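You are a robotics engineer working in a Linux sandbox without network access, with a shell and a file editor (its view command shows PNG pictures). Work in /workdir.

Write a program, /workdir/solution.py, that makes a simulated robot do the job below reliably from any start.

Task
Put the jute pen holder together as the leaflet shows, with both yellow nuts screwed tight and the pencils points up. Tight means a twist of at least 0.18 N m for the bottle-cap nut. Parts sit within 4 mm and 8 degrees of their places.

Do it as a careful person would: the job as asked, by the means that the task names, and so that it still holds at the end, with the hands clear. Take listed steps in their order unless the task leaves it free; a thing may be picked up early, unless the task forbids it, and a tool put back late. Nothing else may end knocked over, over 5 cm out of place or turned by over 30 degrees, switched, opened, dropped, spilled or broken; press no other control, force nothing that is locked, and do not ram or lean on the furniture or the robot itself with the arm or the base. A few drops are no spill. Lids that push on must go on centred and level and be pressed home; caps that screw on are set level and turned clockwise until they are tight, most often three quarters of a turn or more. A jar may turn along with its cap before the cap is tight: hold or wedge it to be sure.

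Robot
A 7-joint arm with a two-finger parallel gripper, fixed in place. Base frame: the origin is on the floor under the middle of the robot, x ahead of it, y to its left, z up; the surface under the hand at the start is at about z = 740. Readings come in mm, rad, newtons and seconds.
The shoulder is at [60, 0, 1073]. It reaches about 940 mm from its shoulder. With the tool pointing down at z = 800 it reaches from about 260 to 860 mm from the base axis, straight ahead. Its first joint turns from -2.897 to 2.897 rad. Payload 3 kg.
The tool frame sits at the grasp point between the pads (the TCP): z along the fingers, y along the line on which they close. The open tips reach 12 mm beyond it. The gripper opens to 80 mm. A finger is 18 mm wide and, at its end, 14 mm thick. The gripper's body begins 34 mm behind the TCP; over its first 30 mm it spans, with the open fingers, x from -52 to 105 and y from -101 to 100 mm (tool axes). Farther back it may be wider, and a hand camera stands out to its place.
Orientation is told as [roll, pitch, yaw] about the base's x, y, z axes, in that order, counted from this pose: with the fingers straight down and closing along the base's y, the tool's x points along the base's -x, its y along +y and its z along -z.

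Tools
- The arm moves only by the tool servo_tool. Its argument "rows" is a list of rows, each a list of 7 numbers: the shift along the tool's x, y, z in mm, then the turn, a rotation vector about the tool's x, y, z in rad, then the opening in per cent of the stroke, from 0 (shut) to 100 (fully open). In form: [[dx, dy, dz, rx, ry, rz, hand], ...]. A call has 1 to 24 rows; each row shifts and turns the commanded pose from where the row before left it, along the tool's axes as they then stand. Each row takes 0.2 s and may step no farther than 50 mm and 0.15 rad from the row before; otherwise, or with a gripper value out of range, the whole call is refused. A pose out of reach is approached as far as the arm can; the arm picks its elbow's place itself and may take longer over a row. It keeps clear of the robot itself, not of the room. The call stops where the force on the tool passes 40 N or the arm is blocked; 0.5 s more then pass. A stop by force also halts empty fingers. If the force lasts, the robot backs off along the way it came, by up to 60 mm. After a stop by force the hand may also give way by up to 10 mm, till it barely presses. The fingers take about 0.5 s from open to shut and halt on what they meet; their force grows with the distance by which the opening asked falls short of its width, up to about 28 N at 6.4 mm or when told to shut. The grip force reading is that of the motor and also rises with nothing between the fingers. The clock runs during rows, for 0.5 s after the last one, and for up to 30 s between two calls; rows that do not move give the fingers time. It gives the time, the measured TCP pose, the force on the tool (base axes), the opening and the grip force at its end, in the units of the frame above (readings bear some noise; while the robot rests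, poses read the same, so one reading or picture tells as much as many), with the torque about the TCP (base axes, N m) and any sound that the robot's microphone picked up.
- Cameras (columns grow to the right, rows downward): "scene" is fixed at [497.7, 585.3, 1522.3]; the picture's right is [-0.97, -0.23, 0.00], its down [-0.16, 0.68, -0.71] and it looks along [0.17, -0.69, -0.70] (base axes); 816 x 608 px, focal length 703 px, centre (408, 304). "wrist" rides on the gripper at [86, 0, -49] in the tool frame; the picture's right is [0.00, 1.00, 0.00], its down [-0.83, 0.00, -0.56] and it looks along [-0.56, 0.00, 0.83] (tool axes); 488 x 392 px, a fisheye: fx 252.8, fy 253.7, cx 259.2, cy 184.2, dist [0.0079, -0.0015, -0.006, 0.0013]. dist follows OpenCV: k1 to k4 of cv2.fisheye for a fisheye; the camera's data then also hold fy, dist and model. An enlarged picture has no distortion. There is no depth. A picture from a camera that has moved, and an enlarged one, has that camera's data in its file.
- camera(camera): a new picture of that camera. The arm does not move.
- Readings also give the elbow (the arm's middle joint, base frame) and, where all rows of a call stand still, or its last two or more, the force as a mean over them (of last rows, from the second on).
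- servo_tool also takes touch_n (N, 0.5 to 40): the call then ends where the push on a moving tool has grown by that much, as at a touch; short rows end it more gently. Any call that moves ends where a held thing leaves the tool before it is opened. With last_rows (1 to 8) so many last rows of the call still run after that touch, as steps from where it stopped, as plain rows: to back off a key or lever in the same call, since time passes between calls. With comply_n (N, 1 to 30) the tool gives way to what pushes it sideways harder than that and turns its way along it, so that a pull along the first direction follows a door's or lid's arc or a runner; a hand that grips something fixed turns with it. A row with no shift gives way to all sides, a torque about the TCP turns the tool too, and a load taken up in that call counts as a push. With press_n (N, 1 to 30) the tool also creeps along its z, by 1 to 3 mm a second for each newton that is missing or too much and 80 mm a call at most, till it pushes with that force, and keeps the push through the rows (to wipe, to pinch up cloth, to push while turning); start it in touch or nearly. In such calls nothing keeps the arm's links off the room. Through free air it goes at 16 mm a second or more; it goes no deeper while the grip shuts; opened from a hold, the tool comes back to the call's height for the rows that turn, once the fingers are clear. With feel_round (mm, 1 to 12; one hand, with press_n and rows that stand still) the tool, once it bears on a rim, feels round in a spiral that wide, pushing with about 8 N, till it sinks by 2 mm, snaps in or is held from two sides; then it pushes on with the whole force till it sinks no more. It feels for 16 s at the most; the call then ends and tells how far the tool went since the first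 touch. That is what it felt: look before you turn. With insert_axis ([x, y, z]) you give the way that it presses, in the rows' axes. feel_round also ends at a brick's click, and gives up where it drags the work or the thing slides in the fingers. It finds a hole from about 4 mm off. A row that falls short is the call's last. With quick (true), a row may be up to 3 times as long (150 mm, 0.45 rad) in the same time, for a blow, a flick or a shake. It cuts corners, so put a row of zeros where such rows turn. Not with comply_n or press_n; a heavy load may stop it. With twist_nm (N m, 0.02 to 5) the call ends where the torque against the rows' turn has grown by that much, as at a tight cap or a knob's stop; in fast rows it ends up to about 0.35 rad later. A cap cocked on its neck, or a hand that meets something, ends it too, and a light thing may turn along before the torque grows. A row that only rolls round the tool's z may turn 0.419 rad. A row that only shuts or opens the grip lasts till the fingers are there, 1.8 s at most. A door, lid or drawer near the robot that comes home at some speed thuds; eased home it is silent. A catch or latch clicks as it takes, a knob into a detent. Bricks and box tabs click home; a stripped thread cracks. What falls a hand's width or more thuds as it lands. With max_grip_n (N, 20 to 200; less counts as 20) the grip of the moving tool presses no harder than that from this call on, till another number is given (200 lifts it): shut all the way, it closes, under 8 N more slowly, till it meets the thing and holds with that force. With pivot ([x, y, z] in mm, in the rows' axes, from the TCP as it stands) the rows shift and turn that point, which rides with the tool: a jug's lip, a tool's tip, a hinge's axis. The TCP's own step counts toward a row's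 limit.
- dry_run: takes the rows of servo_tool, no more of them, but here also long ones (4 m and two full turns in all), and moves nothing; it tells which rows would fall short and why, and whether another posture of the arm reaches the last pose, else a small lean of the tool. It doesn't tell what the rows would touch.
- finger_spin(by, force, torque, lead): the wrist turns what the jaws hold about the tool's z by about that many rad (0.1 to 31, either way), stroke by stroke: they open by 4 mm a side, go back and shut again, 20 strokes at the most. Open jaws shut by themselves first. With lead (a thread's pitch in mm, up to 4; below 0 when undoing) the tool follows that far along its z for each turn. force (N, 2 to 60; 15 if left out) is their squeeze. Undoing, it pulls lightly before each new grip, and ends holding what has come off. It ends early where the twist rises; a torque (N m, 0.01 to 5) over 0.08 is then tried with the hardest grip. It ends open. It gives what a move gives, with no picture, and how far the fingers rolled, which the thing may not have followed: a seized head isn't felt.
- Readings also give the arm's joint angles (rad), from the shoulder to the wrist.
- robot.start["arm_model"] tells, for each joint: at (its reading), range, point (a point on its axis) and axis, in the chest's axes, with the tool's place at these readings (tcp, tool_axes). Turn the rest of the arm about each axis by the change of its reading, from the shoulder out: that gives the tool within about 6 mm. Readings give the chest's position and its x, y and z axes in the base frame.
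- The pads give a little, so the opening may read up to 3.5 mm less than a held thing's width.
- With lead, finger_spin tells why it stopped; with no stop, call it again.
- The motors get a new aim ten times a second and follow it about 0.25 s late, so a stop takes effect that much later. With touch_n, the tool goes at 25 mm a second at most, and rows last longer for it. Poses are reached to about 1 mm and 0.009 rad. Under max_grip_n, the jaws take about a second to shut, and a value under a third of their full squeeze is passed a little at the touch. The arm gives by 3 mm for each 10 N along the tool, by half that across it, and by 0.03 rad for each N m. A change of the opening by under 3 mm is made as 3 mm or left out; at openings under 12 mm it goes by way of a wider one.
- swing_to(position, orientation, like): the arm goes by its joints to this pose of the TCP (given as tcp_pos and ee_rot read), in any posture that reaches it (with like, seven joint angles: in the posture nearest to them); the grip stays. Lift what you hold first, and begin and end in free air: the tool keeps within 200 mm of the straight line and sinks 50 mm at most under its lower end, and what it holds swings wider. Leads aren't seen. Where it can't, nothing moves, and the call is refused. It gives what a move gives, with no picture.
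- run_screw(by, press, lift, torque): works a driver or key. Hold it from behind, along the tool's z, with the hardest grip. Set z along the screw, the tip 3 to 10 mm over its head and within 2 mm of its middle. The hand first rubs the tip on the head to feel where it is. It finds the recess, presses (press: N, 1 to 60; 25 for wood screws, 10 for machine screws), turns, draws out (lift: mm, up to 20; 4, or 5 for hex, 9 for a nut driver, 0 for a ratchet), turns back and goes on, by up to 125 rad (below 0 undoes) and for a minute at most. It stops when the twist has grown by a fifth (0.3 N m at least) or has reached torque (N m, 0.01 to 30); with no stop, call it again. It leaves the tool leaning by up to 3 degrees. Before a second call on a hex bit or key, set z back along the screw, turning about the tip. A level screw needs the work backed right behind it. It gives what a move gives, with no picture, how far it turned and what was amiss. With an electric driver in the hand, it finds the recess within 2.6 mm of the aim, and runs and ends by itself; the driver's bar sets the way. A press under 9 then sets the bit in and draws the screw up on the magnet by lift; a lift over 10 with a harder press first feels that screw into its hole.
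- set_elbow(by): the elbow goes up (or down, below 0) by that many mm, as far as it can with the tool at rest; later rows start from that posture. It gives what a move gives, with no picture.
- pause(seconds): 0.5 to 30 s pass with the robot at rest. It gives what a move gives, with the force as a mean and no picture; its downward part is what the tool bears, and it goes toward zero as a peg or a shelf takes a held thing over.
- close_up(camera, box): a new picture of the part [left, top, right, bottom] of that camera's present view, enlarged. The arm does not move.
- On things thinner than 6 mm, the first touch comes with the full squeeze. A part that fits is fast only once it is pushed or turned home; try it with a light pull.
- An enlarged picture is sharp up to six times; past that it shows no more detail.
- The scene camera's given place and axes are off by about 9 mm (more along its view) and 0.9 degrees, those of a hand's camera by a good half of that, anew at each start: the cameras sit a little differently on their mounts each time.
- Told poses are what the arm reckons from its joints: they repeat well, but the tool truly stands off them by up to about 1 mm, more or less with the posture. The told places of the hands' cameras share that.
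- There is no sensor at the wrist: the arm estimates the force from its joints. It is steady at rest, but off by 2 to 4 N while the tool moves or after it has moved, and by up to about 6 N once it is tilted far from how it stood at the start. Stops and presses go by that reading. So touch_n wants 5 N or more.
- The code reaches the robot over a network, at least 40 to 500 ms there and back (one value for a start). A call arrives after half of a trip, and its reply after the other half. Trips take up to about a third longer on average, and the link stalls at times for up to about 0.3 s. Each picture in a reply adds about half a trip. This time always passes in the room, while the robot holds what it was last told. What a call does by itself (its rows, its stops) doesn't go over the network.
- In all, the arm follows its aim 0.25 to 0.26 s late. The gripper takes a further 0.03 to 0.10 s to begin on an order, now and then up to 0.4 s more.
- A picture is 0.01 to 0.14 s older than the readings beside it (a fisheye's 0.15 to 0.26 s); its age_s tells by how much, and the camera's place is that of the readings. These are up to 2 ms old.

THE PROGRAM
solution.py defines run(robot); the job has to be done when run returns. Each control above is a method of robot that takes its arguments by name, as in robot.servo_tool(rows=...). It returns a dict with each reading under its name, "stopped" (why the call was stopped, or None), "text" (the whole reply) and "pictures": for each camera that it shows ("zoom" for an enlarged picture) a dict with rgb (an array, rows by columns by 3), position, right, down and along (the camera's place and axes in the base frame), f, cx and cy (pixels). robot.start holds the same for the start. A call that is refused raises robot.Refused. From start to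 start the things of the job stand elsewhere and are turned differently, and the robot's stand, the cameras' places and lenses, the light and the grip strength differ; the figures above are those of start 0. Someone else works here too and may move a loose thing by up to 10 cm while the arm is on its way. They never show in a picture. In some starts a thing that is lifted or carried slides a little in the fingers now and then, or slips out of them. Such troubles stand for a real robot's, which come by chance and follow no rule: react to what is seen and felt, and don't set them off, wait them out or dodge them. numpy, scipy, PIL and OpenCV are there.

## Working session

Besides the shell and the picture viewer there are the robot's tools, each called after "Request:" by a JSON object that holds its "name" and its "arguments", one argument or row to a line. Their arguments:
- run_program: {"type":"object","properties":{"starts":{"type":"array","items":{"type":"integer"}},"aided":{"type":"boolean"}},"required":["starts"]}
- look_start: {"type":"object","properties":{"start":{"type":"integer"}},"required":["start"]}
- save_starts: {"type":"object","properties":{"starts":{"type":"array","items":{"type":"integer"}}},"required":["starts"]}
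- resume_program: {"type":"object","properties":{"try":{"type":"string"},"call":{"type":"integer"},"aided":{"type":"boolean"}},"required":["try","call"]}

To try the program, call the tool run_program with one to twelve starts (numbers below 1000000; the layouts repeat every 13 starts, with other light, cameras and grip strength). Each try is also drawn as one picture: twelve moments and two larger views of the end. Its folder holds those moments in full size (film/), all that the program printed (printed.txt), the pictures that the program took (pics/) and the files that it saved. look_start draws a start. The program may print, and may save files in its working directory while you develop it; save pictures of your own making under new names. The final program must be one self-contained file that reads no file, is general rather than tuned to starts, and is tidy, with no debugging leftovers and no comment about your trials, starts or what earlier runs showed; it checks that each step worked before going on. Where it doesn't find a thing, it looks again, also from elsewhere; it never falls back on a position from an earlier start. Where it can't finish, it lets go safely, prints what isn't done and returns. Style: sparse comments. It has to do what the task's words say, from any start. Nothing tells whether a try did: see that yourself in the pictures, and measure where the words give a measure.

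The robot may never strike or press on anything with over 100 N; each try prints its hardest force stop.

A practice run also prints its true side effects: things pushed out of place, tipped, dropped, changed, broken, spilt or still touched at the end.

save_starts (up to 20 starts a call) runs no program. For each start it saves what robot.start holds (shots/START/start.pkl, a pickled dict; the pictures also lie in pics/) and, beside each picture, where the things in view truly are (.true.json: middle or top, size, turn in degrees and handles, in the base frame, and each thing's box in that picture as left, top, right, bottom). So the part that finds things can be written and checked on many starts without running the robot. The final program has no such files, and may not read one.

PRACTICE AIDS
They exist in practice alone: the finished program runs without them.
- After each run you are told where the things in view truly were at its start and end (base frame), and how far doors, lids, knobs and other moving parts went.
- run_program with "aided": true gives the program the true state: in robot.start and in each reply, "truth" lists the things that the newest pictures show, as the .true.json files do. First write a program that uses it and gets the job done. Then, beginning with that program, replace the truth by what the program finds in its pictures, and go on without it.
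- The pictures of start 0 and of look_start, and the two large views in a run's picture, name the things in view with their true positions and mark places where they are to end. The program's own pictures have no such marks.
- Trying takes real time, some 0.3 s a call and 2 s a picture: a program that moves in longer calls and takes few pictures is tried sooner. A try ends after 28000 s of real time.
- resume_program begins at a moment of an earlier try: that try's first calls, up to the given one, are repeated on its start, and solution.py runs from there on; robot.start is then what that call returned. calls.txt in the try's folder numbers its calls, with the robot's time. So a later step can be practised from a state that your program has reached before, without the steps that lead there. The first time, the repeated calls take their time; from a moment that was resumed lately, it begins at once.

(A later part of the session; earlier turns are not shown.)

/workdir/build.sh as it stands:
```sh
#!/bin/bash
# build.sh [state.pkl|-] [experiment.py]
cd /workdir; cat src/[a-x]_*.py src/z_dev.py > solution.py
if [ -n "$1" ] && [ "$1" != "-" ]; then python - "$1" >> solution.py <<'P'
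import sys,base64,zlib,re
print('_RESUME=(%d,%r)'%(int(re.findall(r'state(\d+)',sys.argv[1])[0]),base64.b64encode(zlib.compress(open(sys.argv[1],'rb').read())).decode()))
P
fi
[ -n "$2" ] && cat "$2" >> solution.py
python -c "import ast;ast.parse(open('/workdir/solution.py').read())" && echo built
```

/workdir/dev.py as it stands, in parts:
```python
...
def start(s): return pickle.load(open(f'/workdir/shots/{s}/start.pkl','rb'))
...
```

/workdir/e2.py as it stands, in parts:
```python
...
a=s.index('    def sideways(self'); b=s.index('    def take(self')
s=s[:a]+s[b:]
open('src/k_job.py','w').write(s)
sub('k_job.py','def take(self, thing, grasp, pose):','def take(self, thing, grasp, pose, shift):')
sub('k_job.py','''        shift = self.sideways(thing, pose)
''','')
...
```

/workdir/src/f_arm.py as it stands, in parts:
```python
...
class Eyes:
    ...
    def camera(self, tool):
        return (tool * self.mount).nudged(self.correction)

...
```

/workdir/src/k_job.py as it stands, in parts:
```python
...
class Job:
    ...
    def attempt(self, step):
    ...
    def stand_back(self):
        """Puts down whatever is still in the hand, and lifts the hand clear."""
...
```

```bash
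cd /workdir && cat src/d_parts.py; cat src/z_dev.py | cut -c1-220
```

```text
# ---------------------------------------------------------------- the kit and the hand (mm)

SIDES = (-1, 1)
SLAB, BLOCK_TOP, COLLAR_TOP, STUD_TOP = 18, 46, 30, 66
ROW, CAN_X, STUD_X, HOLE_Y, HOLE_X = 16, 33, 105, -41, 42
TALL, SHORT, REEL, YOKE, NUT, BANGLE, DIVIDER, EARS, PENCIL = 117, 70, 34, 5, 15, 12, 56, 16, 135


def countersunk(at):
    return disc(5.5, (BLOCK_TOP - 1.25, BLOCK_TOP), "block", at), disc(4.35, (SLAB + 2, BLOCK_TOP - 1.25), "hole", at)


def can(height):
    """Hollow only as far down as there is light enough to see."""
    return [disc(24.9, (1.5, height - 0.8), "twine", holes=[disc(21.1, (height - 14, height - 0.8), "copper")])]


def divider(paint, slot_up):
    thick, middle, top = (-1.9, 1.9), DIVIDER / 2, DIVIDER
    solids = [box((s * 2.5, s * 19.7), thick, (0, top - EARS), paint) for s in SIDES]
    solids += [box((s * 2.5, s * 25), thick, (top - EARS, top), paint) for s in SIDES]
    return solids + [box((-2.6, 2.6), thick, (0, middle) if slot_up else (middle, top), paint)]


def pencil(paint):
    """Its z runs from the butt to the point."""
    cone = [disc(3.2 - 0.56 * i, (116.5 + 3 * i, 119.5 + 3 * i), "cedar") for i in range(4)]
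    return [disc(3.5, (0, 116.5), paint), *cone, disc(0.7, (128.5, PENCIL))]


SHAPES = {
    "base": [
        box((-124.7, 124.7), (-54.8, 54.8), (2.6, SLAB), "marble"),
        box((-61.9, 61.9), (HOLE_Y - 10.8, HOLE_Y + 10.8), (SLAB, BLOCK_TOP), "block",
            [hole for i in (-1, 0, 1) for hole in countersunk((i * HOLE_X, HOLE_Y))]),
        *(tube(29.25, 26.4, (SLAB, COLLAR_TOP - 1.3), "brass", (s * CAN_X, ROW)) for s in SIDES),
        *(disc(2.95, (SLAB, STUD_TOP - 0.8), "steel", (s * STUD_X, ROW)) for s in SIDES)],
    "tall can": can(TALL),
    "short can": can(SHORT),
    "reel": [disc(13.4, (0.2, 3.6), "beech"),
             disc(12.7, (3.6, REEL - 3.8), "thread", holes=[disc(3.6, (5, REEL - 3.8), "hole")]),
             disc(13.4, (REEL - 3.8, REEL - 0.3), "beech", holes=[disc(3.6, (0, REEL - 0.3), "hole")])],
    "yoke": [box((-66, 66), (-34.1, 34.1), (0.8, 4.2), "teal",
                 [disc(26.35, (0.8, 4.2), "teal", (s * CAN_X, 0)) for s in SIDES]),
             *(box((s * 66, s * 121), (-16.1, 16.1), (0.8, 4.2), "teal",
                   [disc(4.1, (0.8, 4.2), "teal", (s * STUD_X, 0))]) for s in SIDES)],
    "nut": [disc(14.95, (0.3, NUT - 0.8), "yellow"), disc(14.7, (0.29, 0.3), "rim"),
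            disc(13.1, (0.28, 0.29), "insert"), disc(3.2, (0.27, 0.28), "hole")],
    "red bangle": [tube(29.85, 26.3, (0.9, BANGLE - 1.1), "red")],
    "green bangle": [tube(29.85, 26.3, (0.9, BANGLE - 1.1), "green")],
    "orange divider": divider("orange", True),
    "blue divider": divider("blue", False),
    "leaflet": [Solid(False, Pose(R=rot(EX * -28.5 * DEG)) * Pose((0, 1, 150)), (211, 1, 150), "paper"),
                box((-211, 211), (150, 230), (0, 120))],
    "cradle": [*(box((s * 55, s * 65), (-34, 34), (0, 16)) for s in SIDES), box((-55, 55), (-7, 7), (0, 6))],
    "divider rack": [box((-30, 30), (-41, 41), (0, 17))],
    "pencil rack": [box((-43, 43), (-51, 51), (0, 4)),
                    *(box((s * 33, s * 43), (-51, 51), (4, 14.5)) for s in SIDES)],
    **{paint + " pencil": pencil(paint) for paint in ("red", "yellow", "blue")},
}


def part(kind, pose):
    return Thing(kind, SHAPES[kind], pose)


def fingers(opening, painted=False):
    pad, side = ("pad", "finger") if painted else ("", "")
    solids = []
    for s in SIDES:
        y = opening / 2
        solids += [box((-8.5, 8.5), (s * y, s * (y + 9.8)), (-5.5, 10.2), pad),
                   box((-8.5, 8.5), (s * (y + 9.8), s * (y + 14.8)), (-5.5, 10.2), side),
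                   box((-10.5, 10.5), (s * (y + 8), s * (y + 20)), (-16, -4.5)),
                   box((-11, 11), (s * (y + 10), s * (y + 26)), (-36, -16))]
    return solids


PALM = [box((-20, 20), (-101, 101), (-50, -34)), box((-25, 25), (-103, 101), (-80, -50)),
        box((-31, 31), (-104, 101), (-112, -80)), box((-52, -28), (-17, 17), (-85, -44))]
CAMERA = [Solid(False, Pose((87, 0, -64), rot(EY * -34 * DEG)), (13, 13, 13), ""),
          Solid(False, Pose((54, 0, -82), rot(EY * -24 * DEG)), (28, 6, 6), "")]
HAND = [*PALM, *CAMERA, disc(45, (-175, -108)), box((-22, 22), (-100, 96), (-152, -112))]


# ================================================================ DEV HOOKS
import pickle as _pk, base64 as _b64, traceback as _tb, time as _time, zlib as _zl, os as _os
np.set_printoptions(precision=2, suppress=True, linewidth=200)
_LOG = []; _S = dict(calls=0, clock=0.0, job=None, n=0)
def _log(*a):
    _LOG.append(f"[{_S['calls']:4d} {_S['clock']:6.1f}] " + " ".join(str(x) for x in a))
    with open("log.txt", "a") as f: f.write(_LOG[-1] + "\n")
class _Robot:
    def __init__(s, r): s._r = r; s.start = r.start; s.Refused = r.Refused
    def __getattr__(s, name):
        if name.startswith("__"): raise AttributeError(name)
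        def call(**k):
            _S["calls"] += 1
            try: rep = getattr(s._r, name)(**k)
            except s._r.Refused as e:
                _log("REFUSED", name, str(e)[:200]); raise
            _S["clock"] = rep.get("clock", _S["clock"]); _S["last"] = rep
            if rep.get("stopped") and "as was asked" not in rep["stopped"]: _log("  stopped:", rep["stopped"][:150], "F", rep.get("force"), "T", rep.get("torque"))
            for line in rep.get("text", "").split("\n"):
                if "sound" in line.lower() or "heard" in line.lower(): _log("  SOUND", line[:150])
            return rep
        return call
def _draw(view, thing, others, tag):
    im = np.ascontiguousarray(np.clip(view.rgb, 0, 255).astype(np.uint8)[..., ::-1]) if not hasattr(view, "_im") else view._im
    o = Outline(view, view.camera, thing, [view.hand, *others], 1.5)
    if len(o.uv):
        o.scan(1.0, 14); o.match(np.zeros(len(o.uv)), 0.4)
        for uv, w, of, s in zip(o.uv, o.weight, o.offset, o.scale):
            ok = w > 0.12 and abs(of / s) < np.hypot(.4, .8 / s)
            cv2.circle(im, (int(round(uv[0] * 16)), int(round(uv[1] * 16))), 18, (255, 80, 0) if ok else (255, 0, 255), -1, cv2.LINE_AA, 4)
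    view._im = im; view._k = getattr(view, "_k", 0) + 1
    cv2.putText(im, tag, (4, 14 * view._k), 0, .45, (0, 0, 0), 3); cv2.putText(im, tag, (4, 14 * view._k), 0, .45, (255, 255, 255), 1)
    cv2.imwrite(f"f{view._call:04d}.jpg", im)
_match = match
def match(thing, views, frame, sigma, others, *a, **k):
    t = _time.process_time(); seen, share = _match(thing, views, frame, sigma, others, *a, **k)
    if views[0].dist is None:
        d = frame.inv() * seen.pose * thing.pose.inv() * frame
        _log(f"    fit {thing.kind:14s} sh {share:.2f} d", d.p, "deg", np.degrees(rotvec(d.R)).round(1), f"{_time.process_time() - t:.1f}s")
        for t in _S.get("last", {}).get("truth") or []:
            c = seen.pose(np.array(_MID[thing.kind])) if thing.kind in _MID else None
            if c is not None and np.linalg.norm(c - t["centre"]) < 14 and thing.kind.split()[-1] in t["name"]: _log("        truth err", c - t["centre"], "tilt", t["tilt"], "mine", round(np.degrees(seen.pose.lean), 1))
        if len(views) == 1: _draw(views[0], seen, others, f"{views[0]._call} {thing.kind} {share:.2f}")
        else: _S["views"] = views
        _FITS.append((views[0]._call, thing.kind, (thing.pose.p, thing.pose.R), (frame.p, frame.R), sigma, [(o.kind, o.pose.p, o.pose.R) for o in others], a, k))
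    return seen, share
_MID = {k: (0, 0, h / 2) for k, h in {"base": 66, "tall can": 117, "short can": 70, "reel": 34, "yoke": 5, "nut": 15, "red bangle": 12, "green bangle": 12, "orange divider": 56, "blue divider": 56, "red pencil": 135, "ye
_FITS = []; _VIEWS = {}
_wrist = Eyes.wrist
def _w(self, picture):
    v = _wrist(self, picture); v._call = _S["calls"]
    _VIEWS[v._call] = dict(jpg=cv2.imencode(".jpg", np.asarray(picture["rgb"])[..., :3], [cv2.IMWRITE_JPEG_QUALITY, 97, cv2.IMWRITE_JPEG_SAMPLING_FACTOR, cv2.IMWRITE_JPEG_SAMPLING_FACTOR_444])[1].tobytes(), pic={k: x for
    return v
Eyes.wrist = _w
def _hook(cls, name, after=None, before=None):
    f = getattr(cls, name)
    def g(self, *a, **k):
        if before: before(self, *a, **k)
        r = f(self, *a, **k)
        if after: after(self, r, *a, **k)
        return r
    setattr(cls, name, g)
def _hd(job, p): return round(np.degrees(wrap(np.arctan2(-p.R[0, 1], p.R[1, 1]) - job.world.base.pose.yaw)))
def _save(job, tag):
    rob = job.arm.robot; rd = job.arm.reading
    job.arm.robot = job.eyes.robot = None; job.arm.reading = {k: v for k, v in rd.items() if k not in ("pictures", "truth")}
    st = dict(arm={k: v for k, v in job.arm.__dict__.items()}, eyes={k: v for k, v in job.eyes.__dict__.items() if k not in ("arm", "lens")},
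              world=job.world.__dict__, held=(job.mover.held, 0), scout={k: v for k, v in job.scout.__dict__.items() if k not in ("arm", "eyes", "mover", "world", "confirmed")}, todo=[[(str(s), *s.seat.p) for s in leafle
              lens={k: v for k, v in job.eyes.lens.__dict__.items() if k != "rgb"})
    _pk.dump(_plain(st), open(f"state{_S['calls']:04d}.pkl", "wb"))
    job.arm.robot = job.eyes.robot = rob; job.arm.reading = rd
    _log("STATE", tag)
def _plain(o):
    if isinstance(o, Thing): return ("@T", o.kind, _plain(o.pose), None if o.kind in SHAPES else _plain(o.solids))
    if isinstance(o, Step): return None
    if isinstance(o, (Pose, Solid, Kinematics, Grasp)): return ("@O", type(o).__name__, _plain({k: v for k, v in o.__dict__.items() if k != "cloud"}))
    if isinstance(o, dict): return {k: _plain(v) for k, v in o.items()}
    if isinstance(o, (list, tuple)): return type(o)(_plain(v) for v in o)
    return o
def _rich(o):
    if isinstance(o, tuple) and o and isinstance(o[0], str) and o[0] == "@T": return Thing(o[1], SHAPES[o[1]] if o[3] is None else _rich(o[3]), _rich(o[2]))
    if isinstance(o, tuple) and o and isinstance(o[0], str) and o[0] == "@O":
        x = object.__new__(globals()[o[1]]); x.__dict__.update(_rich(o[2])); return x
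    if isinstance(o, dict): return {k: _rich(v) for k, v in o.items()}
    if isinstance(o, (list, tuple)): return type(o)(_rich(v) for v in o)
    return o
def _restore(robot, blob):
    st = _rich(_pk.loads(blob)); job = object.__new__(Job)
    job.arm = object.__new__(Arm); job.arm.__dict__.update(st["arm"]); job.arm.robot = robot
    job.eyes = object.__new__(Eyes); job.eyes.__dict__.update(st["eyes"]); job.eyes.robot = robot; job.eyes.arm = job.arm
    job.eyes.lens = object.__new__(View); job.eyes.lens.__dict__.update(st["lens"]); job.eyes.lens.rgb = np.zeros((392, 488, 3))
    job.world = World(740); job.world.__dict__.update(st["world"])
    job.mover = Mover(job.arm, job.eyes, job.world); job.mover.held, _ = st["held"]
    job.scout = Scout(job.arm, job.eyes, job.mover, job.world); job.scout.__dict__.update(st["scout"])
    job.left = [leaflet()[i] for i in st["todo"]] if "todo" in st else leaflet()[st["done"] if "done" in st else 18 - st["left"]:]; job.__dict__.update(st["own"])
    job.skipped, job.shaken = [], []; job.fitted_by = {s.kind: s for s in leaflet()[:max(2, 22 - len(job.left))] if s.verb == "fit"}
    return job
def _stock(self, r, *a, **k):
    F = self.frame.inv()
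    _log("stock table", round(self.world.table, 2), "clutter", len(self.world.clutter), "wall", self.world.walls[0].solids[0].pose.p[0], "corr", self.eyes.correction * [1, 1, 1, 1e3, 1e3, 1e3])
    _log("   ", "; ".join(f"{t.kind} {middle(t)[:2].round(1)}" for t in [self.world.base] + self.world.loose))
_hook(Scout, "take_stock", _stock)
_hook(Job, "do", before=lambda self, step: (_log("=== STEP", step, step.seat.p), self.surveyed and _save(self, step.kind)))
_hook(Scout, "survey", lambda self, r: (setattr(_S["job"], "surveyed", True), _save(_S["job"], "surveyed")))
def _chosen(self, r, things, step):
    if not r: return
    th, g, p, direct = r
    _log(f"  plan{'' if direct else ' STOPOVER'} c{g.cost:.1f}+{p.cost:.1f} w{g.width} at", g.pose((0, 0, 3)).round(), f"tilt {np.degrees(np.arcsin(-g.pose.R[2, 0])):.0f} pick hd {_hd(self, p.pose)} roll {np.degrees(p.po
_hook(Job, "choose", _chosen)
_hook(Job, "place", before=lambda self, step, p: _log(f"  put seat {step.seat.p} c{p.cost:.1f} hd {_hd(self, p.pose)} op {p.opening} rm {p.room:.1f} lift {p.lift}"))
_hook(Job, "stroke", lambda self, r, *a: _log(f"  twist {'T' if r else '-' if a[-1] else '.'}"))
_hook(Job, "hover", before=lambda self, th, p, _: p.stroke and _log(f"  strokes c{p.cost:.1f} hd {_hd(self, p.pose)} tilt {np.degrees(np.arcsin(-p.pose.R[2, 0])):.0f} op {p.opening} rm {p.room:.1f} stroke {np.degrees(p.s
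_hook(Job, "take", lambda self, r, *a: _log("  taken width", self.arm.width))
_hook(Job, "dislodge", lambda self, r, th: _log("  DRAGGED", th.kind))
_hook(Job, "blockers", lambda self, r, *a: _log("  blockers", [t.kind for t in r]))
_hook(Job, "take", before=lambda self, *a: (a[-1] is None or a[-1].any()) and _log("  sideways", a[-1]))
_hook(Job, "sight", lambda self, r, step, gate, **k: _log(f"  sight {gate} foot {self.foot():.1f} offset", r))
_hook(Job, "note_touch", before=lambda self, h, c: _log(f"  touch error {h - self.foot():.1f}"))
_hook(Job, "pass_gate", lambda self, r, *a: _log(f"  passed foot {self.foot():.1f}"))
_hook(Job, "lower", lambda self, r, *a: _log(f"  lowered foot {self.foot():.1f}", "F", self.arm.reading["force"]))
_hook(Job, "trace", lambda self, r, *a: _log("  traced", r))
_hook(Job, "tighten", lambda self, r, step: _log("  tight after", round(np.degrees(step.turned))))
_hook(Scout, "search", before=lambda self, *a: _log("  SEARCH", *a))
_hook(Scout, "candidates", lambda self, r, chart, kind, *a: _S["job"].surveyed and _log("    candidates", kind, [(round(float(m), 2), middle(t).round().astype(int).tolist()) for m, t in r[:5]], "TRUTH", [(t["centre"], t[
def _truth(kind): return [(t["centre"], t["yaw"], t["tilt"]) for t in _S["last"].get("truth") or [] if all(w in t["name"] for w in kind.split())]
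def _confirmed(self, r, guesses):
    th = self.world.loose[-1] if r else guesses[0]
    _log("  CONFIRM", r, th.kind, middle(th).round(1), "tilt", round(np.degrees(np.arccos(np.clip(th.pose.R[2, 2], -1, 1)))), "TRUTH", _truth(th.kind))
    for v in _S.pop("views", []): _draw(v, th, self.world.around(middle(th), th), f"{v._call} {th.kind} {r}")
_hook(Scout, "confirm", _confirmed)
_plan = Job.plan
def _timed(self, thing, *steps, rough=False):
    t = _time.process_time(); r = _plan(self, thing, *steps, rough=rough)
    if rough or _time.process_time() - t > 8: _log(f"  planning rough={rough} {bool(r)} {_time.process_time() - t:.1f}s")
    return r
Job.plan = _timed
def _moved(self, r, *poses, **k):
    e = self.pose.p - poses[-1].p
    if "touch_n" in k or "twist_nm" in k or np.linalg.norm(e) > 2.2: _log("      move", "ok" if r else "STOP", "err", e, "mrad", (rotvec(self.pose.R @ poses[-1].R.T) * 1e3).round(), "F", self.reading["force"], "touch" if
_hook(Arm, "move", _moved)
def _gripped(self, r, *a, **k):
    job = _S["job"]
    _log("      grip", a, "->", self.width, self.reading["grasp_force"], "F", self.reading["force"], *(("T", self.reading["torque"], "off", self.pose.p - self.aim.p) if job.left and job.left[0].verb == "tighten" else ())
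_hook(Arm, "grip", _gripped)
_hook(Arm, "swing", lambda self, r, pose, q: r and np.abs(q - self.joints).max() > 0.08 and _log("      SWING posture off", (self.joints - q).round(2)))
_si = Setback.__init__
def _sb(self, *a):
    _si(self, *a); _log("!!! SETBACK", *a)
    if "way" in a[0] or "reach" in a[0] or "met" in a[0]: _log("      at", _S["job"].arm.pose.p, "q", _S["job"].arm.joints)
    n = len(_S["job"].left); _S[n] = _S.get(n, 0) + 1
    if _S[n] > _LIM[0] or _S["clock"] > _LIM[1]: raise KeyboardInterrupt("dev abort")
_hook(Job, "recover", before=lambda self: isinstance(_sys.exc_info()[1], Setback) or _log("!!! SETBACK (error)", _tb.format_exc()[-900:]))
import sys as _sys
Setback.__init__ = _sb
_RESUME = None; _LIM = [6, 2000]
def _experiment(job): job.assemble(); job.stand_back()
def run(robot):
    robot = _Robot(robot)
    try:
        if _RESUME:
            _S["calls"] = _RESUME[0]; job = _restore(robot, _zl.decompress(_b64.b64decode(_RESUME[1])))
        else: job = Job(robot)
        _S["job"] = job; _experiment(job)
    except BaseException:
        _log(_tb.format_exc()[-1200:]); print(_tb.format_exc()[-400:])
    _pk.dump((_VIEWS, _FITS), open("fits.pkl", "wb"))
    print("calls", _S["calls"], "clock", _S["clock"], "left", len(job.left), "setbacks", len([l for l in _LOG if "SETBACK" in l]))
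```

```bash
cd /workdir && cat > x_yoke.py <<'E'
_LIM=[12,3000]
def _experiment(job):
    while job.left[0].kind != "nut" and job.left[0].attempts<20 and job.scout.searches<3: job.attempt(job.left[0])
    job.stand_back()
E
./build.sh - x_yoke.py; cat runs/056_start421/pics/195_zoom.json | head -40; ls runs/056_start421/pics | grep png | sed -n 25,48p | tr '\n' ' '
```

```text
built
{"position": [512.6, 46.6, 882.6], "right": [-0.1724, 0.985, -0.0002], "down": [0.8984, 0.1574, 0.41], "along": [0.4039, 0.0705, -0.9121], "f": 841.3, "cx": 252.2, "cy": 112.3, "age_s": 0.235}078_zoom.png 090_zoom.png 092_zoom.png 097_zoom.png 103_zoom.png 109_zoom.png 120_zoom.png 122_zoom.png 127_zoom.png 133_zoom.png 137_zoom.png 149_zoom.png 151_zoom.png 155_zoom.png 162_zoom.png 168_zoom.png 174_zoom.png 182_zoom.png 195_zoom.png 207_zoom.png 209_zoom.png 213_zoom.png 220_zoom.png 225_zoom.png 
```

Request:
{"name": "run_program", "arguments": {
  "starts": [421],
  "aided": true
}}

```text
start 421: the program ran to its end; ended at 384 s after 228 calls; force stops 0; side effects: none; picture: runs/057_start421/film.png
truly, at the start (base frame, mm): marble pen holder base middle [603.0, -232.0, 773.0], turned -136.0 degrees; tall twine-wound can middle [848.0, -15.0, 798.0], turned -98.0 degrees; short twine-wound can middle [656.0, 87.0, 775.0], turned -57.0 degrees; white cotton reel middle [949.0, -65.0, 757.0], turned -70.0 degrees; white cotton reel middle [612.0, -93.0, 757.0], turned 159.0 degrees; plywood yoke middle [737.0, -311.0, 758.0], turned -135.0 degrees; red bangle middle [277.0, -283.0, 746.0], turned -78.0 degrees; green bangle middle [418.0, -378.0, 746.0], turned -87.0 degrees; green bangle middle [411.0, -197.0, 746.0], turned 157.0 degrees; red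 bangle middle [636.0, -410.0, 746.0], turned 23.0 degrees; orange divider middle [857.0, -141.0, 772.0], turned -135.0 degrees; blue divider middle [888.0, -172.0, 772.0], turned -135.0 degrees; red colouring pencil middle [565.0, -449.0, 758.0], turned 135.0 degrees; yellow colouring pencil middle [589.0, -473.0, 758.0], turned -45.0 degrees; blue colouring pencil middle [538.0, -422.0, 758.0], turned -45.0 degrees; bottle-cap nut middle [704.0, 13.0, 747.0], turned -31.0 degrees
truly, at the end (base frame, mm): marble pen holder base middle [603.0, -232.0, 773.0], turned -136.0 degrees; tall twine-wound can middle [639.0, -219.0, 816.0], turned -113.0 degrees; short twine-wound can middle [591.0, -266.0, 793.0], turned -93.0 degrees; white cotton reel middle [540.0, -316.0, 775.0], turned 11.0 degrees; plywood yoke middle [615.0, -242.0, 794.0], turned -135.0 degrees; red bangle middle [277.0, -283.0, 746.0], turned -78.0 degrees; green bangle middle [418.0, -378.0, 746.0], turned -87.0 degrees; green bangle middle [411.0, -197.0, 746.0], turned 157.0 degrees; red bangle middle [636.0, -410.0, 746.0], turned 23.0 degrees; orange divider middle [857.0, -141.0, 772.0], turned -135.0 degrees; blue divider middle [888.0, -172.0, 772.0], turned -135.0 degrees; red colouring pencil middle [565.0, -449.0, 758.0], turned 135.0 degrees; yellow colouring pencil middle [589.0, -473.0, 758.0], turned -45.0 degrees; blue colouring pencil middle [538.0, -422.0, 758.0], turned -45.0 degrees; bottle-cap nut middle [704.0, 13.0, 747.0], turned -31.0 degrees; bottle-cap nut middle [542.0, -42.0, 747.0], turned -43.0 degrees
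calls 228 clock 383.7 left 17 setbacks 0
```

```bash
cd /workdir && python an.py 057_start421 | cut -c1-300; grep -n "STEP fit the yoke" -A14 runs/057_start421/log.txt | cut -c1-220; awk '$1>186 && $1<210' runs/057_start421/calls.txt | tr '\n' ';'; cat src/f_arm.py | sed -n 1,100p
```

```text
##### 057_start421

   0 short can      c0.0+0.0 t-0 rm12.0 sl 198: 95 |put c0.0 rm12.0 l0: 97(e1.9) b86 98 b78 95 > low18.2 90 True
  86 tall can       c0.1+0.1 t10 rm12.0 sl 51: 96 |put c0.0 rm12.0 l0: 95 b85 95(e2.2) b83 95 > STOP1 low18.3 97(e1.8) True
 112 reel           c0.1+0.2 t-10 rm12.0 sl 208: 84(e1.8) |put c2.1 rm8.5 l0: 77 b68 73 b97 71 > low18.1 89 True
 138 reel           STOPOVER c4.4+9.9 t-38 rm10.3 sl 3: 93 43(e8.7) |put c0.0 rm12.0 l0: 66(e11.5) low-0.6
 162 reel           c0.1+0.0 t-10 rm12.0 sl 227: 86 |put c2.2 rm8.6 l0: 80 b77 85 b98 79 > low18.7 91(e2.2) True
 190 yoke           c2.6+0.7 t-0 rm5.5 sl 76: 80(e2.2) |put c0.8 rm6.3 l0: 67(e3.8) b62 72(e2.9) t78(e1.8) 77 > 72(e1.9) s98 82(e2.3) > 83(e2.2) b60 57 > low53.2 70(e2.5) True
176:[ 190  324.1] === STEP fit the yoke [ 0. 16. 52.]
177-[ 190  324.1] STATE yoke
178-[ 190  324.1]   plan c2.6+0.7 w32 at [79.  0.  4.] tilt -0 pick hd -180 roll 0 op 46 rm 5.5 slack 76
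179-[ 195  332.6]     fit yoke           sh 0.80 d [-1.19 -0.43  0.4 ] deg [ 0.  -0.  -0.1] 0.3s
180-[ 195  332.6]         truth err [-0.27 -2.13  0.58] tilt 0 mine 0.1
181-[ 197  337.3]       move ok err [-0.19  0.2   0.4 ] mrad [ 1.  3. -2.] F [-0.1, 0.8, -0.3] touch
182-[ 198  338.6]       grip (18,) -> 30.9 42.2 F [0.8, 1.3, -0.1]
183-[ 200  341.4]   taken width 30.9
184-[ 200  341.4]   put seat [ 0. 16. 52.] c0.8 hd -180 op 40 rm 6.3 lift 0
185-[ 205  347.0]     fit yoke           sh 0.67 d [-1.57 -0.06  0.23] deg [ 0.2  0.3 -0.1] 0.4s
186-[ 205  347.0]         truth err [-1.73 -3.32  0.75] tilt 0 mine 0.4
187-[ 205  347.0]     fit base           sh 0.62 d [0.39 0.39 0.23] deg [ 0.  -0.   0.1] 0.2s
188-[ 205  347.0]         truth err [ 0.84 -0.39 -0.09] tilt 0 mine 0.0
189-[ 207  350.2]     fit yoke           sh 0.72 d [0.64 0.16 0.41] deg [-0.2  0.3 -0. ] 0.4s
190-[ 207  350.2]         truth err [-0.95 -2.76  0.41] tilt 1 mine 0.7
187 321.2 s servo_tool;188 322.6 s servo_tool;189 324.1 s servo_tool;190 324.3 s close_up;191 326.6 s servo_tool;192 330.2 s swing_to;193 331.1 s servo_tool;194 332.6 s servo_tool;195 332.8 s close_up;196 334.7 s servo_tool;197 337.3 s servo_tool;198 338.6 s servo_tool;199 339.9 s servo_tool;200 341.4 s servo_tool;201 342.9 s servo_tool;202 344.9 s swing_to;203 345.7 s servo_tool;204 347.0 s servo_tool;205 347.2 s close_up;206 350.2 s servo_tool;207 350.3 s close_up;208 352.5 s servo_tool;209 353.8 s servo_tool;

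# ---------------------------------------------------------------- arm and cameras

class Arm:
    def __init__(self, robot):
        self.robot, self.reading = robot, robot.start
        self.kin = Kinematics(robot.start)
        self.aim = self.pose
        self.opening = 80.0

    @property
    def pose(self):
        return reading_pose(self.reading)

    @property
    def joints(self):
        return np.array(self.reading["joint angles"])

    @property
    def width(self):
        return self.reading["grip_width"]

    @property
    def gripping(self):
        return self.reading["grasp_force"] > 2 and self.width > 1.2

    def rows(self, poses, step, turn):
        rows, last = [], self.aim
        for pose in poses:
            spin = rotvec(last.R.T @ pose.R)
            n = int(np.ceil(max(np.linalg.norm(pose.p - last.p) / step, np.linalg.norm(spin) / turn, 1e-9)))
            for i in range(n):
                shift = (pose.p - last.p) / n @ last.R @ rot(spin * i / n)
                rows.append([*map(float, shift), *map(float, spin / n), self.opening / 0.8])
            last = pose
        return rows

    def send(self, rows, **guard):
        for i in range(0, len(rows), 24):
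            self.reading = self.robot.servo_tool(rows=rows[i:i + 24], **guard)
            if self.reading["stopped"]:
                return False
        return True

    def still(self, count):
        return [[0, 0, 0, 0, 0, 0, self.opening / 0.8]] * count

    def holds(self):
        """A soft thing gives in the grip, so a slack grip is read a second time."""
        if not self.gripping:
            self.grip(self.opening)
        return self.gripping

    def false_alarm(self):
        return "left the tool" in (self.reading["stopped"] or "") and self.holds()

    def move(self, *poses, step=40, turn=0.14, rest=2, free=True, **guard):
        """Straight through the poses. A free move ends in the air, where the reading shows the aim."""
        for _ in range(4):
            done = self.send(self.rows(poses, step, turn) + self.still(rest), **guard)
            self.aim = self.pose if free or not done else poses[-1]
            if not self.false_alarm():
                break
            poses = poses[np.argmin([np.linalg.norm(pose.p - self.aim.p) for pose in poses]):]
        return done

    def feel(self, pose, step, push, rest=1):
        """Towards a pose till the push has grown by so much."""
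        return self.move(pose, step=step, rest=rest, free=False, touch_n=push)

    def grip(self, opening, **limit):
        self.opening = float(np.clip(opening, 0, 80))
        for _ in range(3):
            if self.send(self.still(2), **limit):
                break
            self.aim = self.pose

    def swing(self, pose, joints):
        angles = Rotation.from_matrix(pose.R @ DOWN).as_euler("xyz")
        for _ in range(4):
            try:
                self.reading = self.robot.swing_to(position=pose.p.tolist(), orientation=angles.tolist(),
                                                   like=[float(q) for q in joints])
            except self.robot.Refused:
                return False
            self.aim = self.pose
            if not self.false_alarm():
                break
        self.send(self.still(1))
        self.aim = self.pose
        return True


class Eyes:
    """Takes pictures and corrects them for the wrist camera's mounting and colour cast."""

    def __init__(self, arm):
        self.arm, self.robot = arm, arm.robot
        self.lens = View(self.robot.start["pictures"]["wrist"])
```

```bash
cd /workdir && cat > solution.py <<'E'
def run(robot):
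    print(robot.start["text"][:1200])
    robot.camera(camera="scene")
    robot.camera(camera="wrist")
    raise SystemError("probe only")
E
```

```text
(no output)
```

Request:
{"name": "resume_program", "arguments": {
  "try": "056_start421",
  "call": 201
}}

```text
start 421: the program crashed; ended at 332 s after 2 calls; force stops 2, the hardest at 60 N; side effects: ph yoke is still touched; picture: runs/058_start421/film.png
truly, at the start (base frame, mm): marble pen holder base middle [603.0, -232.0, 773.0], turned -136.0 degrees; tall twine-wound can middle [848.0, -15.0, 798.0], turned -98.0 degrees; short twine-wound can middle [656.0, 87.0, 775.0], turned -57.0 degrees; white cotton reel middle [949.0, -65.0, 757.0], turned -70.0 degrees; white cotton reel middle [612.0, -93.0, 757.0], turned 159.0 degrees; plywood yoke middle [737.0, -311.0, 758.0], turned -135.0 degrees; red bangle middle [277.0, -283.0, 746.0], turned -78.0 degrees; green bangle middle [418.0, -378.0, 746.0], turned -87.0 degrees; green bangle middle [411.0, -197.0, 746.0], turned 157.0 degrees; red bangle middle [636.0, -410.0, 746.0], turned 23.0 degrees; orange divider middle [857.0, -141.0, 772.0], turned -135.0 degrees; blue divider middle [888.0, -172.0, 772.0], turned -135.0 degrees; red colouring pencil middle [565.0, -449.0, 758.0], turned 135.0 degrees; yellow colouring pencil middle [589.0, -473.0, 758.0], turned -45.0 degrees; blue colouring pencil middle [538.0, -422.0, 758.0], turned -45.0 degrees; bottle-cap nut middle [704.0, 13.0, 747.0], turned -31.0 degrees
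truly, at the end (base frame, mm): marble pen holder base middle [603.0, -232.0, 773.0], turned -136.0 degrees; tall twine-wound can middle [639.0, -220.0, 816.0], turned -113.0 degrees; short twine-wound can middle [592.0, -266.0, 793.0], turned -93.0 degrees; white cotton reel middle [540.0, -316.0, 775.0], turned 4.0 degrees; white cotton reel middle [689.0, -169.0, 775.0], turned -147.0 degrees; plywood yoke middle [737.0, -312.0, 759.0], turned -135.0 degrees; red bangle middle [277.0, -283.0, 746.0], turned -78.0 degrees; green bangle middle [418.0, -378.0, 746.0], turned -87.0 degrees; green bangle middle [411.0, -197.0, 746.0], turned 157.0 degrees; red bangle middle [636.0, -410.0, 746.0], turned 23.0 degrees; orange divider middle [857.0, -141.0, 772.0], turned -135.0 degrees; red colouring pencil middle [565.0, -449.0, 758.0], turned 135.0 degrees; yellow colouring pencil middle [589.0, -473.0, 758.0], turned -45.0 degrees; blue colouring pencil middle [538.0, -422.0, 758.0], turned -45.0 degrees; bottle-cap nut middle [542.0, -42.0, 747.0], turned -43.0 degrees; pen holder leaflet middle [868.0, -443.0, 873.0], turned -144.0 degrees
clock: 331.2
tcp_pos: [698.8, -350.1, 766.3]
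ee_rot: [0.006, -0.002, 0.775]
force: [6.4, -1.7, -4.4]
torque: [-0.36, -0.15, 0.08]
grip_width: 67.8
grasp_force: 41.6
joint angles: [-0.513, 0.977, 0.014, 1.363, -0.012, 0.806, -1.272]
elbow: [329.1, -149.9, 1182.1]
joints allow a turn about the tool's z of: [3.665, -2.618]
chest position: [0.1, -0.0, 1073.0]
chest axes: [[1.0, 0.0, -0.0002], [0.0, 1.0, 0.0001], [0.0002, -0.0001, 1.0]]
stops so far: 2, the hardest at 60 N
stopped in row 2: the force on the tool passed its limit at 43 N (the readings are from after the stop); the commanded pose is now the measured one
Traceback (most recent call last):
  File "solution.py", line 5, in run
    raise SystemError("probe only")
SystemError: probe only
```

```bash
cd /workdir && cp final_v2.py solution.py; ls runs/058_start421/pics | tail -4; cat src/h_plan.py
```

```text
234_scene.json
234_scene.png
235_wrist.json
235_wrist.png


# ---------------------------------------------------------------- choosing grasps

PAD = 3.0
EYE = np.array([86.0, 0.0, -49.0])
ROUND = np.arange(0, 360, 10) * DEG
TWOFOLD = np.array([0, np.pi])
TILTS = (0, 10, 18, 25, 32, 40, 47, 54, -10, -20, -30, -38, -46, -54)
HAND_POINTS = np.vstack([solid.edges(EZ, 25)[0] for solid in HAND])


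class Grasp:
    """The tool's pose in a part's frame, with the pads' middle at a point of it."""

    def __init__(self, point, width, tilt, yaw=0, roll=0, cost=0.0):
        axes = tool_axes(yaw * DEG, tilt * DEG, roll * DEG)
        self.pose = Pose(np.array(point, float) - axes[:, 2] * PAD, axes)
        self.width, self.cost = width, cost + 0.4 * (tilt / 20) ** 2 + 0.1 * abs(roll)


def over(floor, tilt):
    """The lowest height of the pads' middle that keeps the tips off a floor."""
    return floor + 10.6 * np.cos(tilt * DEG) + 8.5 * abs(np.sin(tilt * DEG))


def off_table(height, tilt):
    """The pads' offset from a thin part that lies on its side, with the tips just bearing on the table."""
    return np.sign(tilt) * (height - over(-3, 90 - abs(tilt)))


def round_grasps(width, heights):
    """Across a round part: by its middle, or a little short of it where the hand leans far."""
    return [Grasp((-np.sign(t) * short, 0, max(h, over(0, t))), width, t, cost=c + 0.6 * short)
            for t in TILTS for h, c in heights for short in ((0, 5) if abs(t) > 28 else (0,))]


def grasps(kind):
    """The ways to hold a part, the turns about its axis that leave it the same, and how it may be rocked."""
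    if kind.endswith("can"):
        top = TALL if kind == "tall can" else SHORT
        return round_grasps(50, [(top - 17, 0), (top - 8, 2), (top / 2, 2)]), ROUND, (0, 6, -6)
    if kind == "reel":
        return round_grasps(26, [(20, 0), (26, 2), (32, 5)]), ROUND, (0, 8, -8, 16, -16)
    if kind == "nut":
        from_below = [Grasp((0, 0, NUT - h), 30, t, cost=-12) for t, h in ((130, 13.5), (126, 17), (-144, 15))]
        return round_grasps(30, [(0, 0), (17, 4)]) + from_below, ROUND, (0, 7, -7, 14, -14)
    if kind.endswith("bangle"):
        return round_grasps(60, [(0, 0)]), ROUND, (0,)
    if kind == "yoke":
        return [Grasp((x, 0, max(z, over(floor, t))), width, t, yaw=180, roll=r, cost=x / 30 + c)
                for x, width in ((44, 68), (52, 68), (79, 32)) for z, floor, c in ((4, -8, 0), (8, -2, 1.5))
                for t in (0, 8, 16, 25, 34) for r in (0, -5, 5, -10, 10) if width * np.tan(abs(r) * DEG) < 7
                ], TWOFOLD, (0,)
    if kind.endswith("divider"):
        holds = [(t, DIVIDER - depth, c) for t in TILTS for depth, c in ((5, 0), (1, 1.5))]
        faces = [Grasp((x, 0, h), 4, t, cost=c + 0.5 + abs(x - 13 * np.sign(-t or 1)) / 13 + 3 * (abs(x) > 13))
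                 for x in (0, 13, -13, 19, -19) for t, h, c in holds]
        edges = [Grasp((0, 0, h), 50, t, yaw=90 + skew, cost=c + abs(skew) / 5)
                 for skew in (0, 11, -11) for t, h, c in holds]
        lying = [Grasp((0, off_table(2, t), DIVIDER - 8), 50, t, yaw=90, cost=3) for t in (56, 66, -44, -54, -66)]
        return faces + edges + lying, TWOFOLD, (0,)
    return [Grasp((x, 0, z), 7, t, cost=c + abs(z - 72) / 10 + abs(t - 54) / 40 - 0.4 * (t / 20) ** 2)
            for z in (62, 72, 82) for t in (46, 54, 62, 70, -68, -78)
            for x, c in ((0, 0), (-3 * np.sign(t), 1), (off_table(3.5, t), 6))], np.arange(0, 360, 6) * DEG, (0,)


def pinches(kind):
    """Where a part can be taken at all: a point, the axis that the pads close on, and the width there."""
    if kind.endswith("can"):
        top = TALL if kind == "tall can" else SHORT
        return [((0, 0, z), "y", 50) for z in (top - 15, top - 5, top / 2, 10)] + [((0, 23, top - 6), "y", 4)]
    if kind == "reel":
        return [((0, 0, z), "y", 26) for z in (17, 30, 5)] + [((0, 0, REEL / 2), "z", REEL)]
    if kind == "nut":
        return [((0, 0, z), "y", 30) for z in (11, 4)] + [((0, 0, NUT / 2), "z", NUT)]
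    if kind.endswith("bangle"):
        return [((0, 0, 8), "y", 60), ((0, 28, 7), "y", 4), ((0, 28, BANGLE / 2), "z", BANGLE)]
    if kind == "yoke":
        return [*(((x, 0, 3), "y", 68 if x < 66 else 32) for x in (0, 25, 55, 79, 112)),
                *(((x, y, YOKE / 2), "z", YOKE) for x, y in ((0, 24), (58, 26), (58, -26), (85, 0), (112, 0)))]
    if kind.endswith("divider"):
        return [((0, 0, 48), "x", 50), ((0, 0, 20), "x", 40), ((0, 0, 28), "z", DIVIDER),
                *(((x, 0, z), "y", 4) for x, z in ((0, 50), (18, 50), (13, 28), (13, 7)))]
    return [((0, 0, z), "y", 7) for z in (65, 85, 45, 105, 20)]


def rough_grasps(kind):
    """Ways to get hold of an awkwardly placed part, down to the very corners of the pads."""
    found = []
    for rank, (point, line, width) in enumerate(pinches(kind)):
        corner = 8 + (width / 12 if kind.endswith(("can", "bangle")) else 0)
        shifts = (0, 0), (0, 6), (7, 6), (-7, 6), (corner, corner), (-corner, corner)
        for side, angle, (x, back) in itertools.product((0, 180), range(-170, 170, 17), shifts):
            turns = {"x": (angle, 90 + side, 0), "y": (angle, side, 0), "z": (0, angle, 90 - side)}[line]
            grasp = Grasp(point, width, *turns)
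            grasp.pose = grasp.pose * Pose((x, 0, -back))
            grasp.cost = rank + min(grasp.cost, 4) + 0.03 * (x * x + back * back)
            found += [grasp] * (side == 0 or line == "z" or any(point[:2]))
    return found


def clearance(solids, tool, points):
    x, y, z = tool.coordinates(points)
    close = (np.abs(x - 25) < 95) & (np.abs(y) < 120) & (np.abs(z + 80) < 105)
    near = np.column_stack([x[close], y[close], z[close]])
    return min([12.0] + [solid.distance(near).min() for solid in solids if len(near)])


def way_out(tool):
    """Upwards, in the plane between the pads."""
    return unit(EZ - tool.R[:, 1] * tool.R[2, 1])


def exits(thing, points):
    """The shifts that bring a flat part out from under whatever overhangs it, the shortest first."""
    own = thing.points()
    top = own[:, 2].max()
    points = points[np.linalg.norm(points - thing.pose.p, axis=1) < 200]
    above, beside = cKDTree(points[points[:, 2] > top + 1, :2]), points[points[:, 2] < top + 1]
    if np.ptp(own[:, 2]) > 16 or thing.kind == "yoke" or above.query(own[:, :2])[0].min() > 3:
        return [np.zeros(3)]
    found = []
    for angle in ROUND:
        for shift in np.outer(range(3, 100, 3), rot(EZ * angle) @ EX):
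            if len(beside) and thing.distance(beside - shift).min() < 1.5:
                break
            if above.query((own + shift)[:, :2])[0].min() > 4:
                found.append(shift)
                break
    return sorted(found, key=np.linalg.norm) or [np.zeros(3)]


class Stance:
    """A pose of the tool on a part, how wide the fingers may open there, and what speaks against it."""

    def __init__(self, pose, spin, cost):
        self.pose, self.spin, self.cost = pose, spin, cost
        self.opening = self.room = self.joints = self.step = self.exit = None
        self.lift = self.stroke = 0


class Site:
    """Where a part is to be taken or left."""

    def __init__(self, kin, world, thing, pose, gaps, hover):
        self.kin, self.world, self.thing, self.pose = kin, world, thing, pose
        self.gaps, self.hover = gaps, hover
        self.hard, self.low, self.tall = world.obstacles(pose.p, thing)
        self.exits = [np.zeros(3)]

    def stances(self, grasp, spins, rocks=(0,), lift=0):
        """Stances within reach, the handiest first."""
        found = []
        rises = self.pose.R[2] @ Rotation.from_rotvec(np.outer(spins, EZ)).as_matrix() @ grasp.pose.R
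        downward = (rises[:, 2] < -0.15) & (np.abs(rises[:, 1]) < 0.45 + 0.01 * max(rocks))
        for spin, rock in itertools.product(spins[downward], rocks):
            tool = self.pose.up(lift) * Pose(R=rot(EZ * spin)) * grasp.pose
            middle, axes = tool(EZ * PAD), rot(np.cross(tool.R[:, 1], EZ) * rock * DEG) @ tool.R
            tool = Pose(middle - axes[:, 2] * PAD, axes)
            slack = self.kin.slack(tool)
            if slack > 0:
                heading = np.arctan2(-tool.R[0, 1], tool.R[1, 1])
                cost = 0.25 * abs(wrap(heading - self.kin.azimuth(tool.p))) + 0.25 * abs(rock)
                found.append(Stance(tool, spin, cost + 4 * np.exp(-slack / 15) + 4 * np.exp(-slack / 3)))
        return sorted(found, key=lambda stance: stance.cost)

    def slides(self, tool, width, shift):
        shares = np.linspace(1, 0, int(np.ceil(np.linalg.norm(shift) / 5)), endpoint=False)
        return self.kin.slack(tool.moved(shift)) > 0 and all(
            clearance(HAND + fingers(width), tool.moved(shift * share), self.hard) > 1.5 for share in shares)

    def admits(self, stance, width):
        """Checks a stance against the surroundings and the arm, and adds to its cost."""
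        pose, table = stance.pose, self.world.table
        body = pose(HAND_POINTS)[:, 2].min() - table
        tips = pose([(x, y * (width / 2 + 19), 12) for x in (-7, 7) for y in SIDES])
        if body < 2 or tips[:, 2].min() < table - 1.5:
            return False
        body = min(body, clearance(HAND, pose, self.hard))
        if body < 0.5:
            return False
        options = []
        for gap in self.gaps:
            opening = min(width + 2 * gap, 80)
            room = min(clearance(fingers(opening), pose.moved(way_out(pose) * h), self.hard) for h in (0, 9))
            options.append((0.3 * max(0, 3.5 - room) ** 2 + 0.3 * (self.gaps[0] - gap), opening, room))
            if room > 3.5:
                break
        cost, stance.opening, room = min(options)
        stance.room = min(room, body)
        q = stance.joints = self.kin.posture(pose) if room > 0 and self.kin.slack(pose.up(self.hover)) > 0 else None
        high = None if q is None else self.kin.solve(pose.up(self.hover), q)
        elbow_room = -1 if high is None else min(self.world.arm_room(self.kin.limbs(joints)) for joints in (q, high))
        if elbow_room < 0:
            return False
        cost += 0.1 * max(0, 30 - elbow_room)
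        cost += 0.06 * max(0, 9 - body) ** 2 + 3 * (clearance(HAND, pose, self.tall) < 3)
        cost += 6 * (clearance(HAND + fingers(stance.opening), pose, self.low) < 3)
        cost += 2 * self.world.hidden(pose.up(self.hover)(EYE), pose(EZ * PAD), self.thing)
        stance.exit = next((shift for shift in self.exits if self.slides(pose, width, shift)), None)
        cost += 7 * self.world.ill_luck(pose) + 8 * (stance.exit is None)
        stance.cost += cost + max(self.kin.strain(q), self.kin.strain(high))
        return True

    def best(self, stances, width, limit):
        best = None
        for stance in stances:
            if stance.cost >= limit:
                break
            if self.admits(stance, width) and stance.cost < limit:
                best, limit = stance, stance.cost
        return best

    def stroke(self, stances, width):
        """The best clockwise run of stances, told by its first one."""
        usable = {round(s.spin / DEG / 10) % 36: s for s in stances
                  if self.admits(s, width) and s.room > 2.5 and s.cost < 6}
        best = None
        for first, stance in usable.items():
            run = [stance]
            while len(run) < 15 and (first - len(run)) % 36 in usable:
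                run.append(usable[(first - len(run)) % 36])
                if np.abs(run[-1].joints - run[-2].joints).max() > 0.6:
                    break
                cost = np.mean([s.cost for s in run]) + 25 / (len(run) - 1)
                if len(run) > 4 and (not best or cost < best[0]):
                    best = cost, stance, (len(run) - 1) * 10 * DEG
        if best:
            cost, stance, stance.stroke = best
            stance.cost = cost
            return stance


class Target(Site):
    """Where a part is to be left. Where the hand cannot follow it down, it may drop by so much."""

    def __init__(self, kin, world, thing, step):
        super().__init__(kin, world, thing, world.base.pose * step.seat, (4, 3), 60)
        self.step, self.host, self.drop = step, world.mounted(step.host), step.drop
        self.spins = grasps(thing.kind)[1]

    def lifts(self, grasp):
        if not self.host:
            return range(0, self.drop + 1, 4)
        points = self.host.points()
        for lift in range(0, self.drop + 1, 2):
            tool = self.pose.up(lift) * grasp.pose
            if clearance(HAND, tool, points) > 2.5 and clearance(fingers(grasp.width), tool, points) > 1:
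                return [lift]
        return []

    def stance(self, grasp, limit):
        for lift in self.lifts(grasp):
            extra = self.step.cost + lift * (0.12 if self.host else 0.5)
            put = extra < limit and self.best(self.stances(grasp, self.spins, lift=lift), grasp.width, limit - extra)
            if put:
                put.step, put.lift, put.cost = self.step, lift, put.cost + extra
                return put
        return None


def plan_put(targets, grasp, limit=90):
    """The best stance for leaving a part at one of these targets, or None."""
    best = None
    for target in targets:
        best = target.stance(grasp, best.cost - 0.3 if best else limit) or best
    return best


def plan_move(kin, world, thing, targets=(), rough=False):
    """The best grasp for taking a part, to one of the targets if any are given, with its stance, or None."""
    family, spins, rocks = grasps(thing.kind)
    if rough:
        family, spins, rocks = rough_grasps(thing.kind), spins[::1 + len(spins) // 30], (0, 15, -15, 30, -30)
    here = Site(kin, world, thing, thing.pose, (7, 5, 3), 50)
    here.exits = exits(thing, here.hard)
    own = part(thing.kind, Pose()).points()
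    best, limit = None, 40
    for grasp in sorted(family, key=lambda g: g.cost):
        stances = grasp.cost < limit and here.stances(grasp, spins, rocks)
        if stances and clearance(HAND + fingers(grasp.width + 10), grasp.pose, own) >= 2:
            pick = here.best(stances, grasp.width, limit - grasp.cost)
            put = pick and (plan_put(targets, grasp, limit - grasp.cost - pick.cost) if targets else Stance(None, 0, 0))
            if put:
                best, limit = (grasp, pick), grasp.cost + pick.cost + put.cost
    return best


def plan_drag(kin, world, thing):
    """A stance of the shut fingers on top of a part, with the shift that draws it into the open, or None."""
    own = thing.points()
    centre, (spreads, axes) = own.mean(0), np.linalg.eigh(np.cov(own.T))
    site = Site(kin, world, thing, Pose(centre), (0,), 50)
    beside = site.hard[thing.distance(site.hard) < 70]
    toward, shifts = unit(world.free_spot(thing, kin.shoulder) - centre), []
    for angle in ROUND:
        way = np.outer(range(0, 64, 4), rot(EZ * angle) @ EX)
        rooms = np.array([thing.distance(beside - shift).min(initial=2) for shift in way])
        shifts.append(way[np.minimum.accumulate(rooms) > rooms[0] - 1][-1])
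    site.exits = sorted((shift for shift in shifts if np.linalg.norm(shift) > 15),
                        key=lambda shift: -shift @ toward - np.linalg.norm(shift))
    for aim in centre + np.outer((0, -1.5, 1.5), axes[:, 2] * np.sqrt(spreads[2])):
        site.pose, best = Pose(own[np.argmax(own[:, 2] - np.linalg.norm((own - aim)[:, :2], axis=1))]), None
        for grasp in sorted((Grasp((0, 0, over(0, tilt)), 0, tilt) for tilt in TILTS), key=lambda g: g.cost):
            best = site.best(site.stances(grasp, ROUND), 0, best.cost - 1 if best else 40) or best
        if best and best.exit is not None:
            return best
    return None


def plan_strokes(kin, world, nut, seat):
    """The stance that allows the longest turns of a nut in its seat, or None."""
    site = Site(kin, world, nut, seat, (4, 3), 60)
    best, limit = None, 14
    for grasp in sorted(grasps("nut")[0], key=lambda g: g.cost):
        stance = grasp.cost + 2 < limit and site.stroke(site.stances(grasp, ROUND), grasp.width)
        if stance and grasp.cost + stance.cost < limit:
            best, limit = stance, grasp.cost + stance.cost
    return best
```

```bash
cd /workdir && f=$(ls runs/058_start421/pics/*wrist.png | tail -1); python -c "
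import cv2,sys
im=cv2.imread('$f'); cv2.imwrite('v/a.png', cv2.resize(im[120:392,110:410],None,fx=3,fy=3,interpolation=cv2.INTER_CUBIC))"
```

```text
(no output)
```

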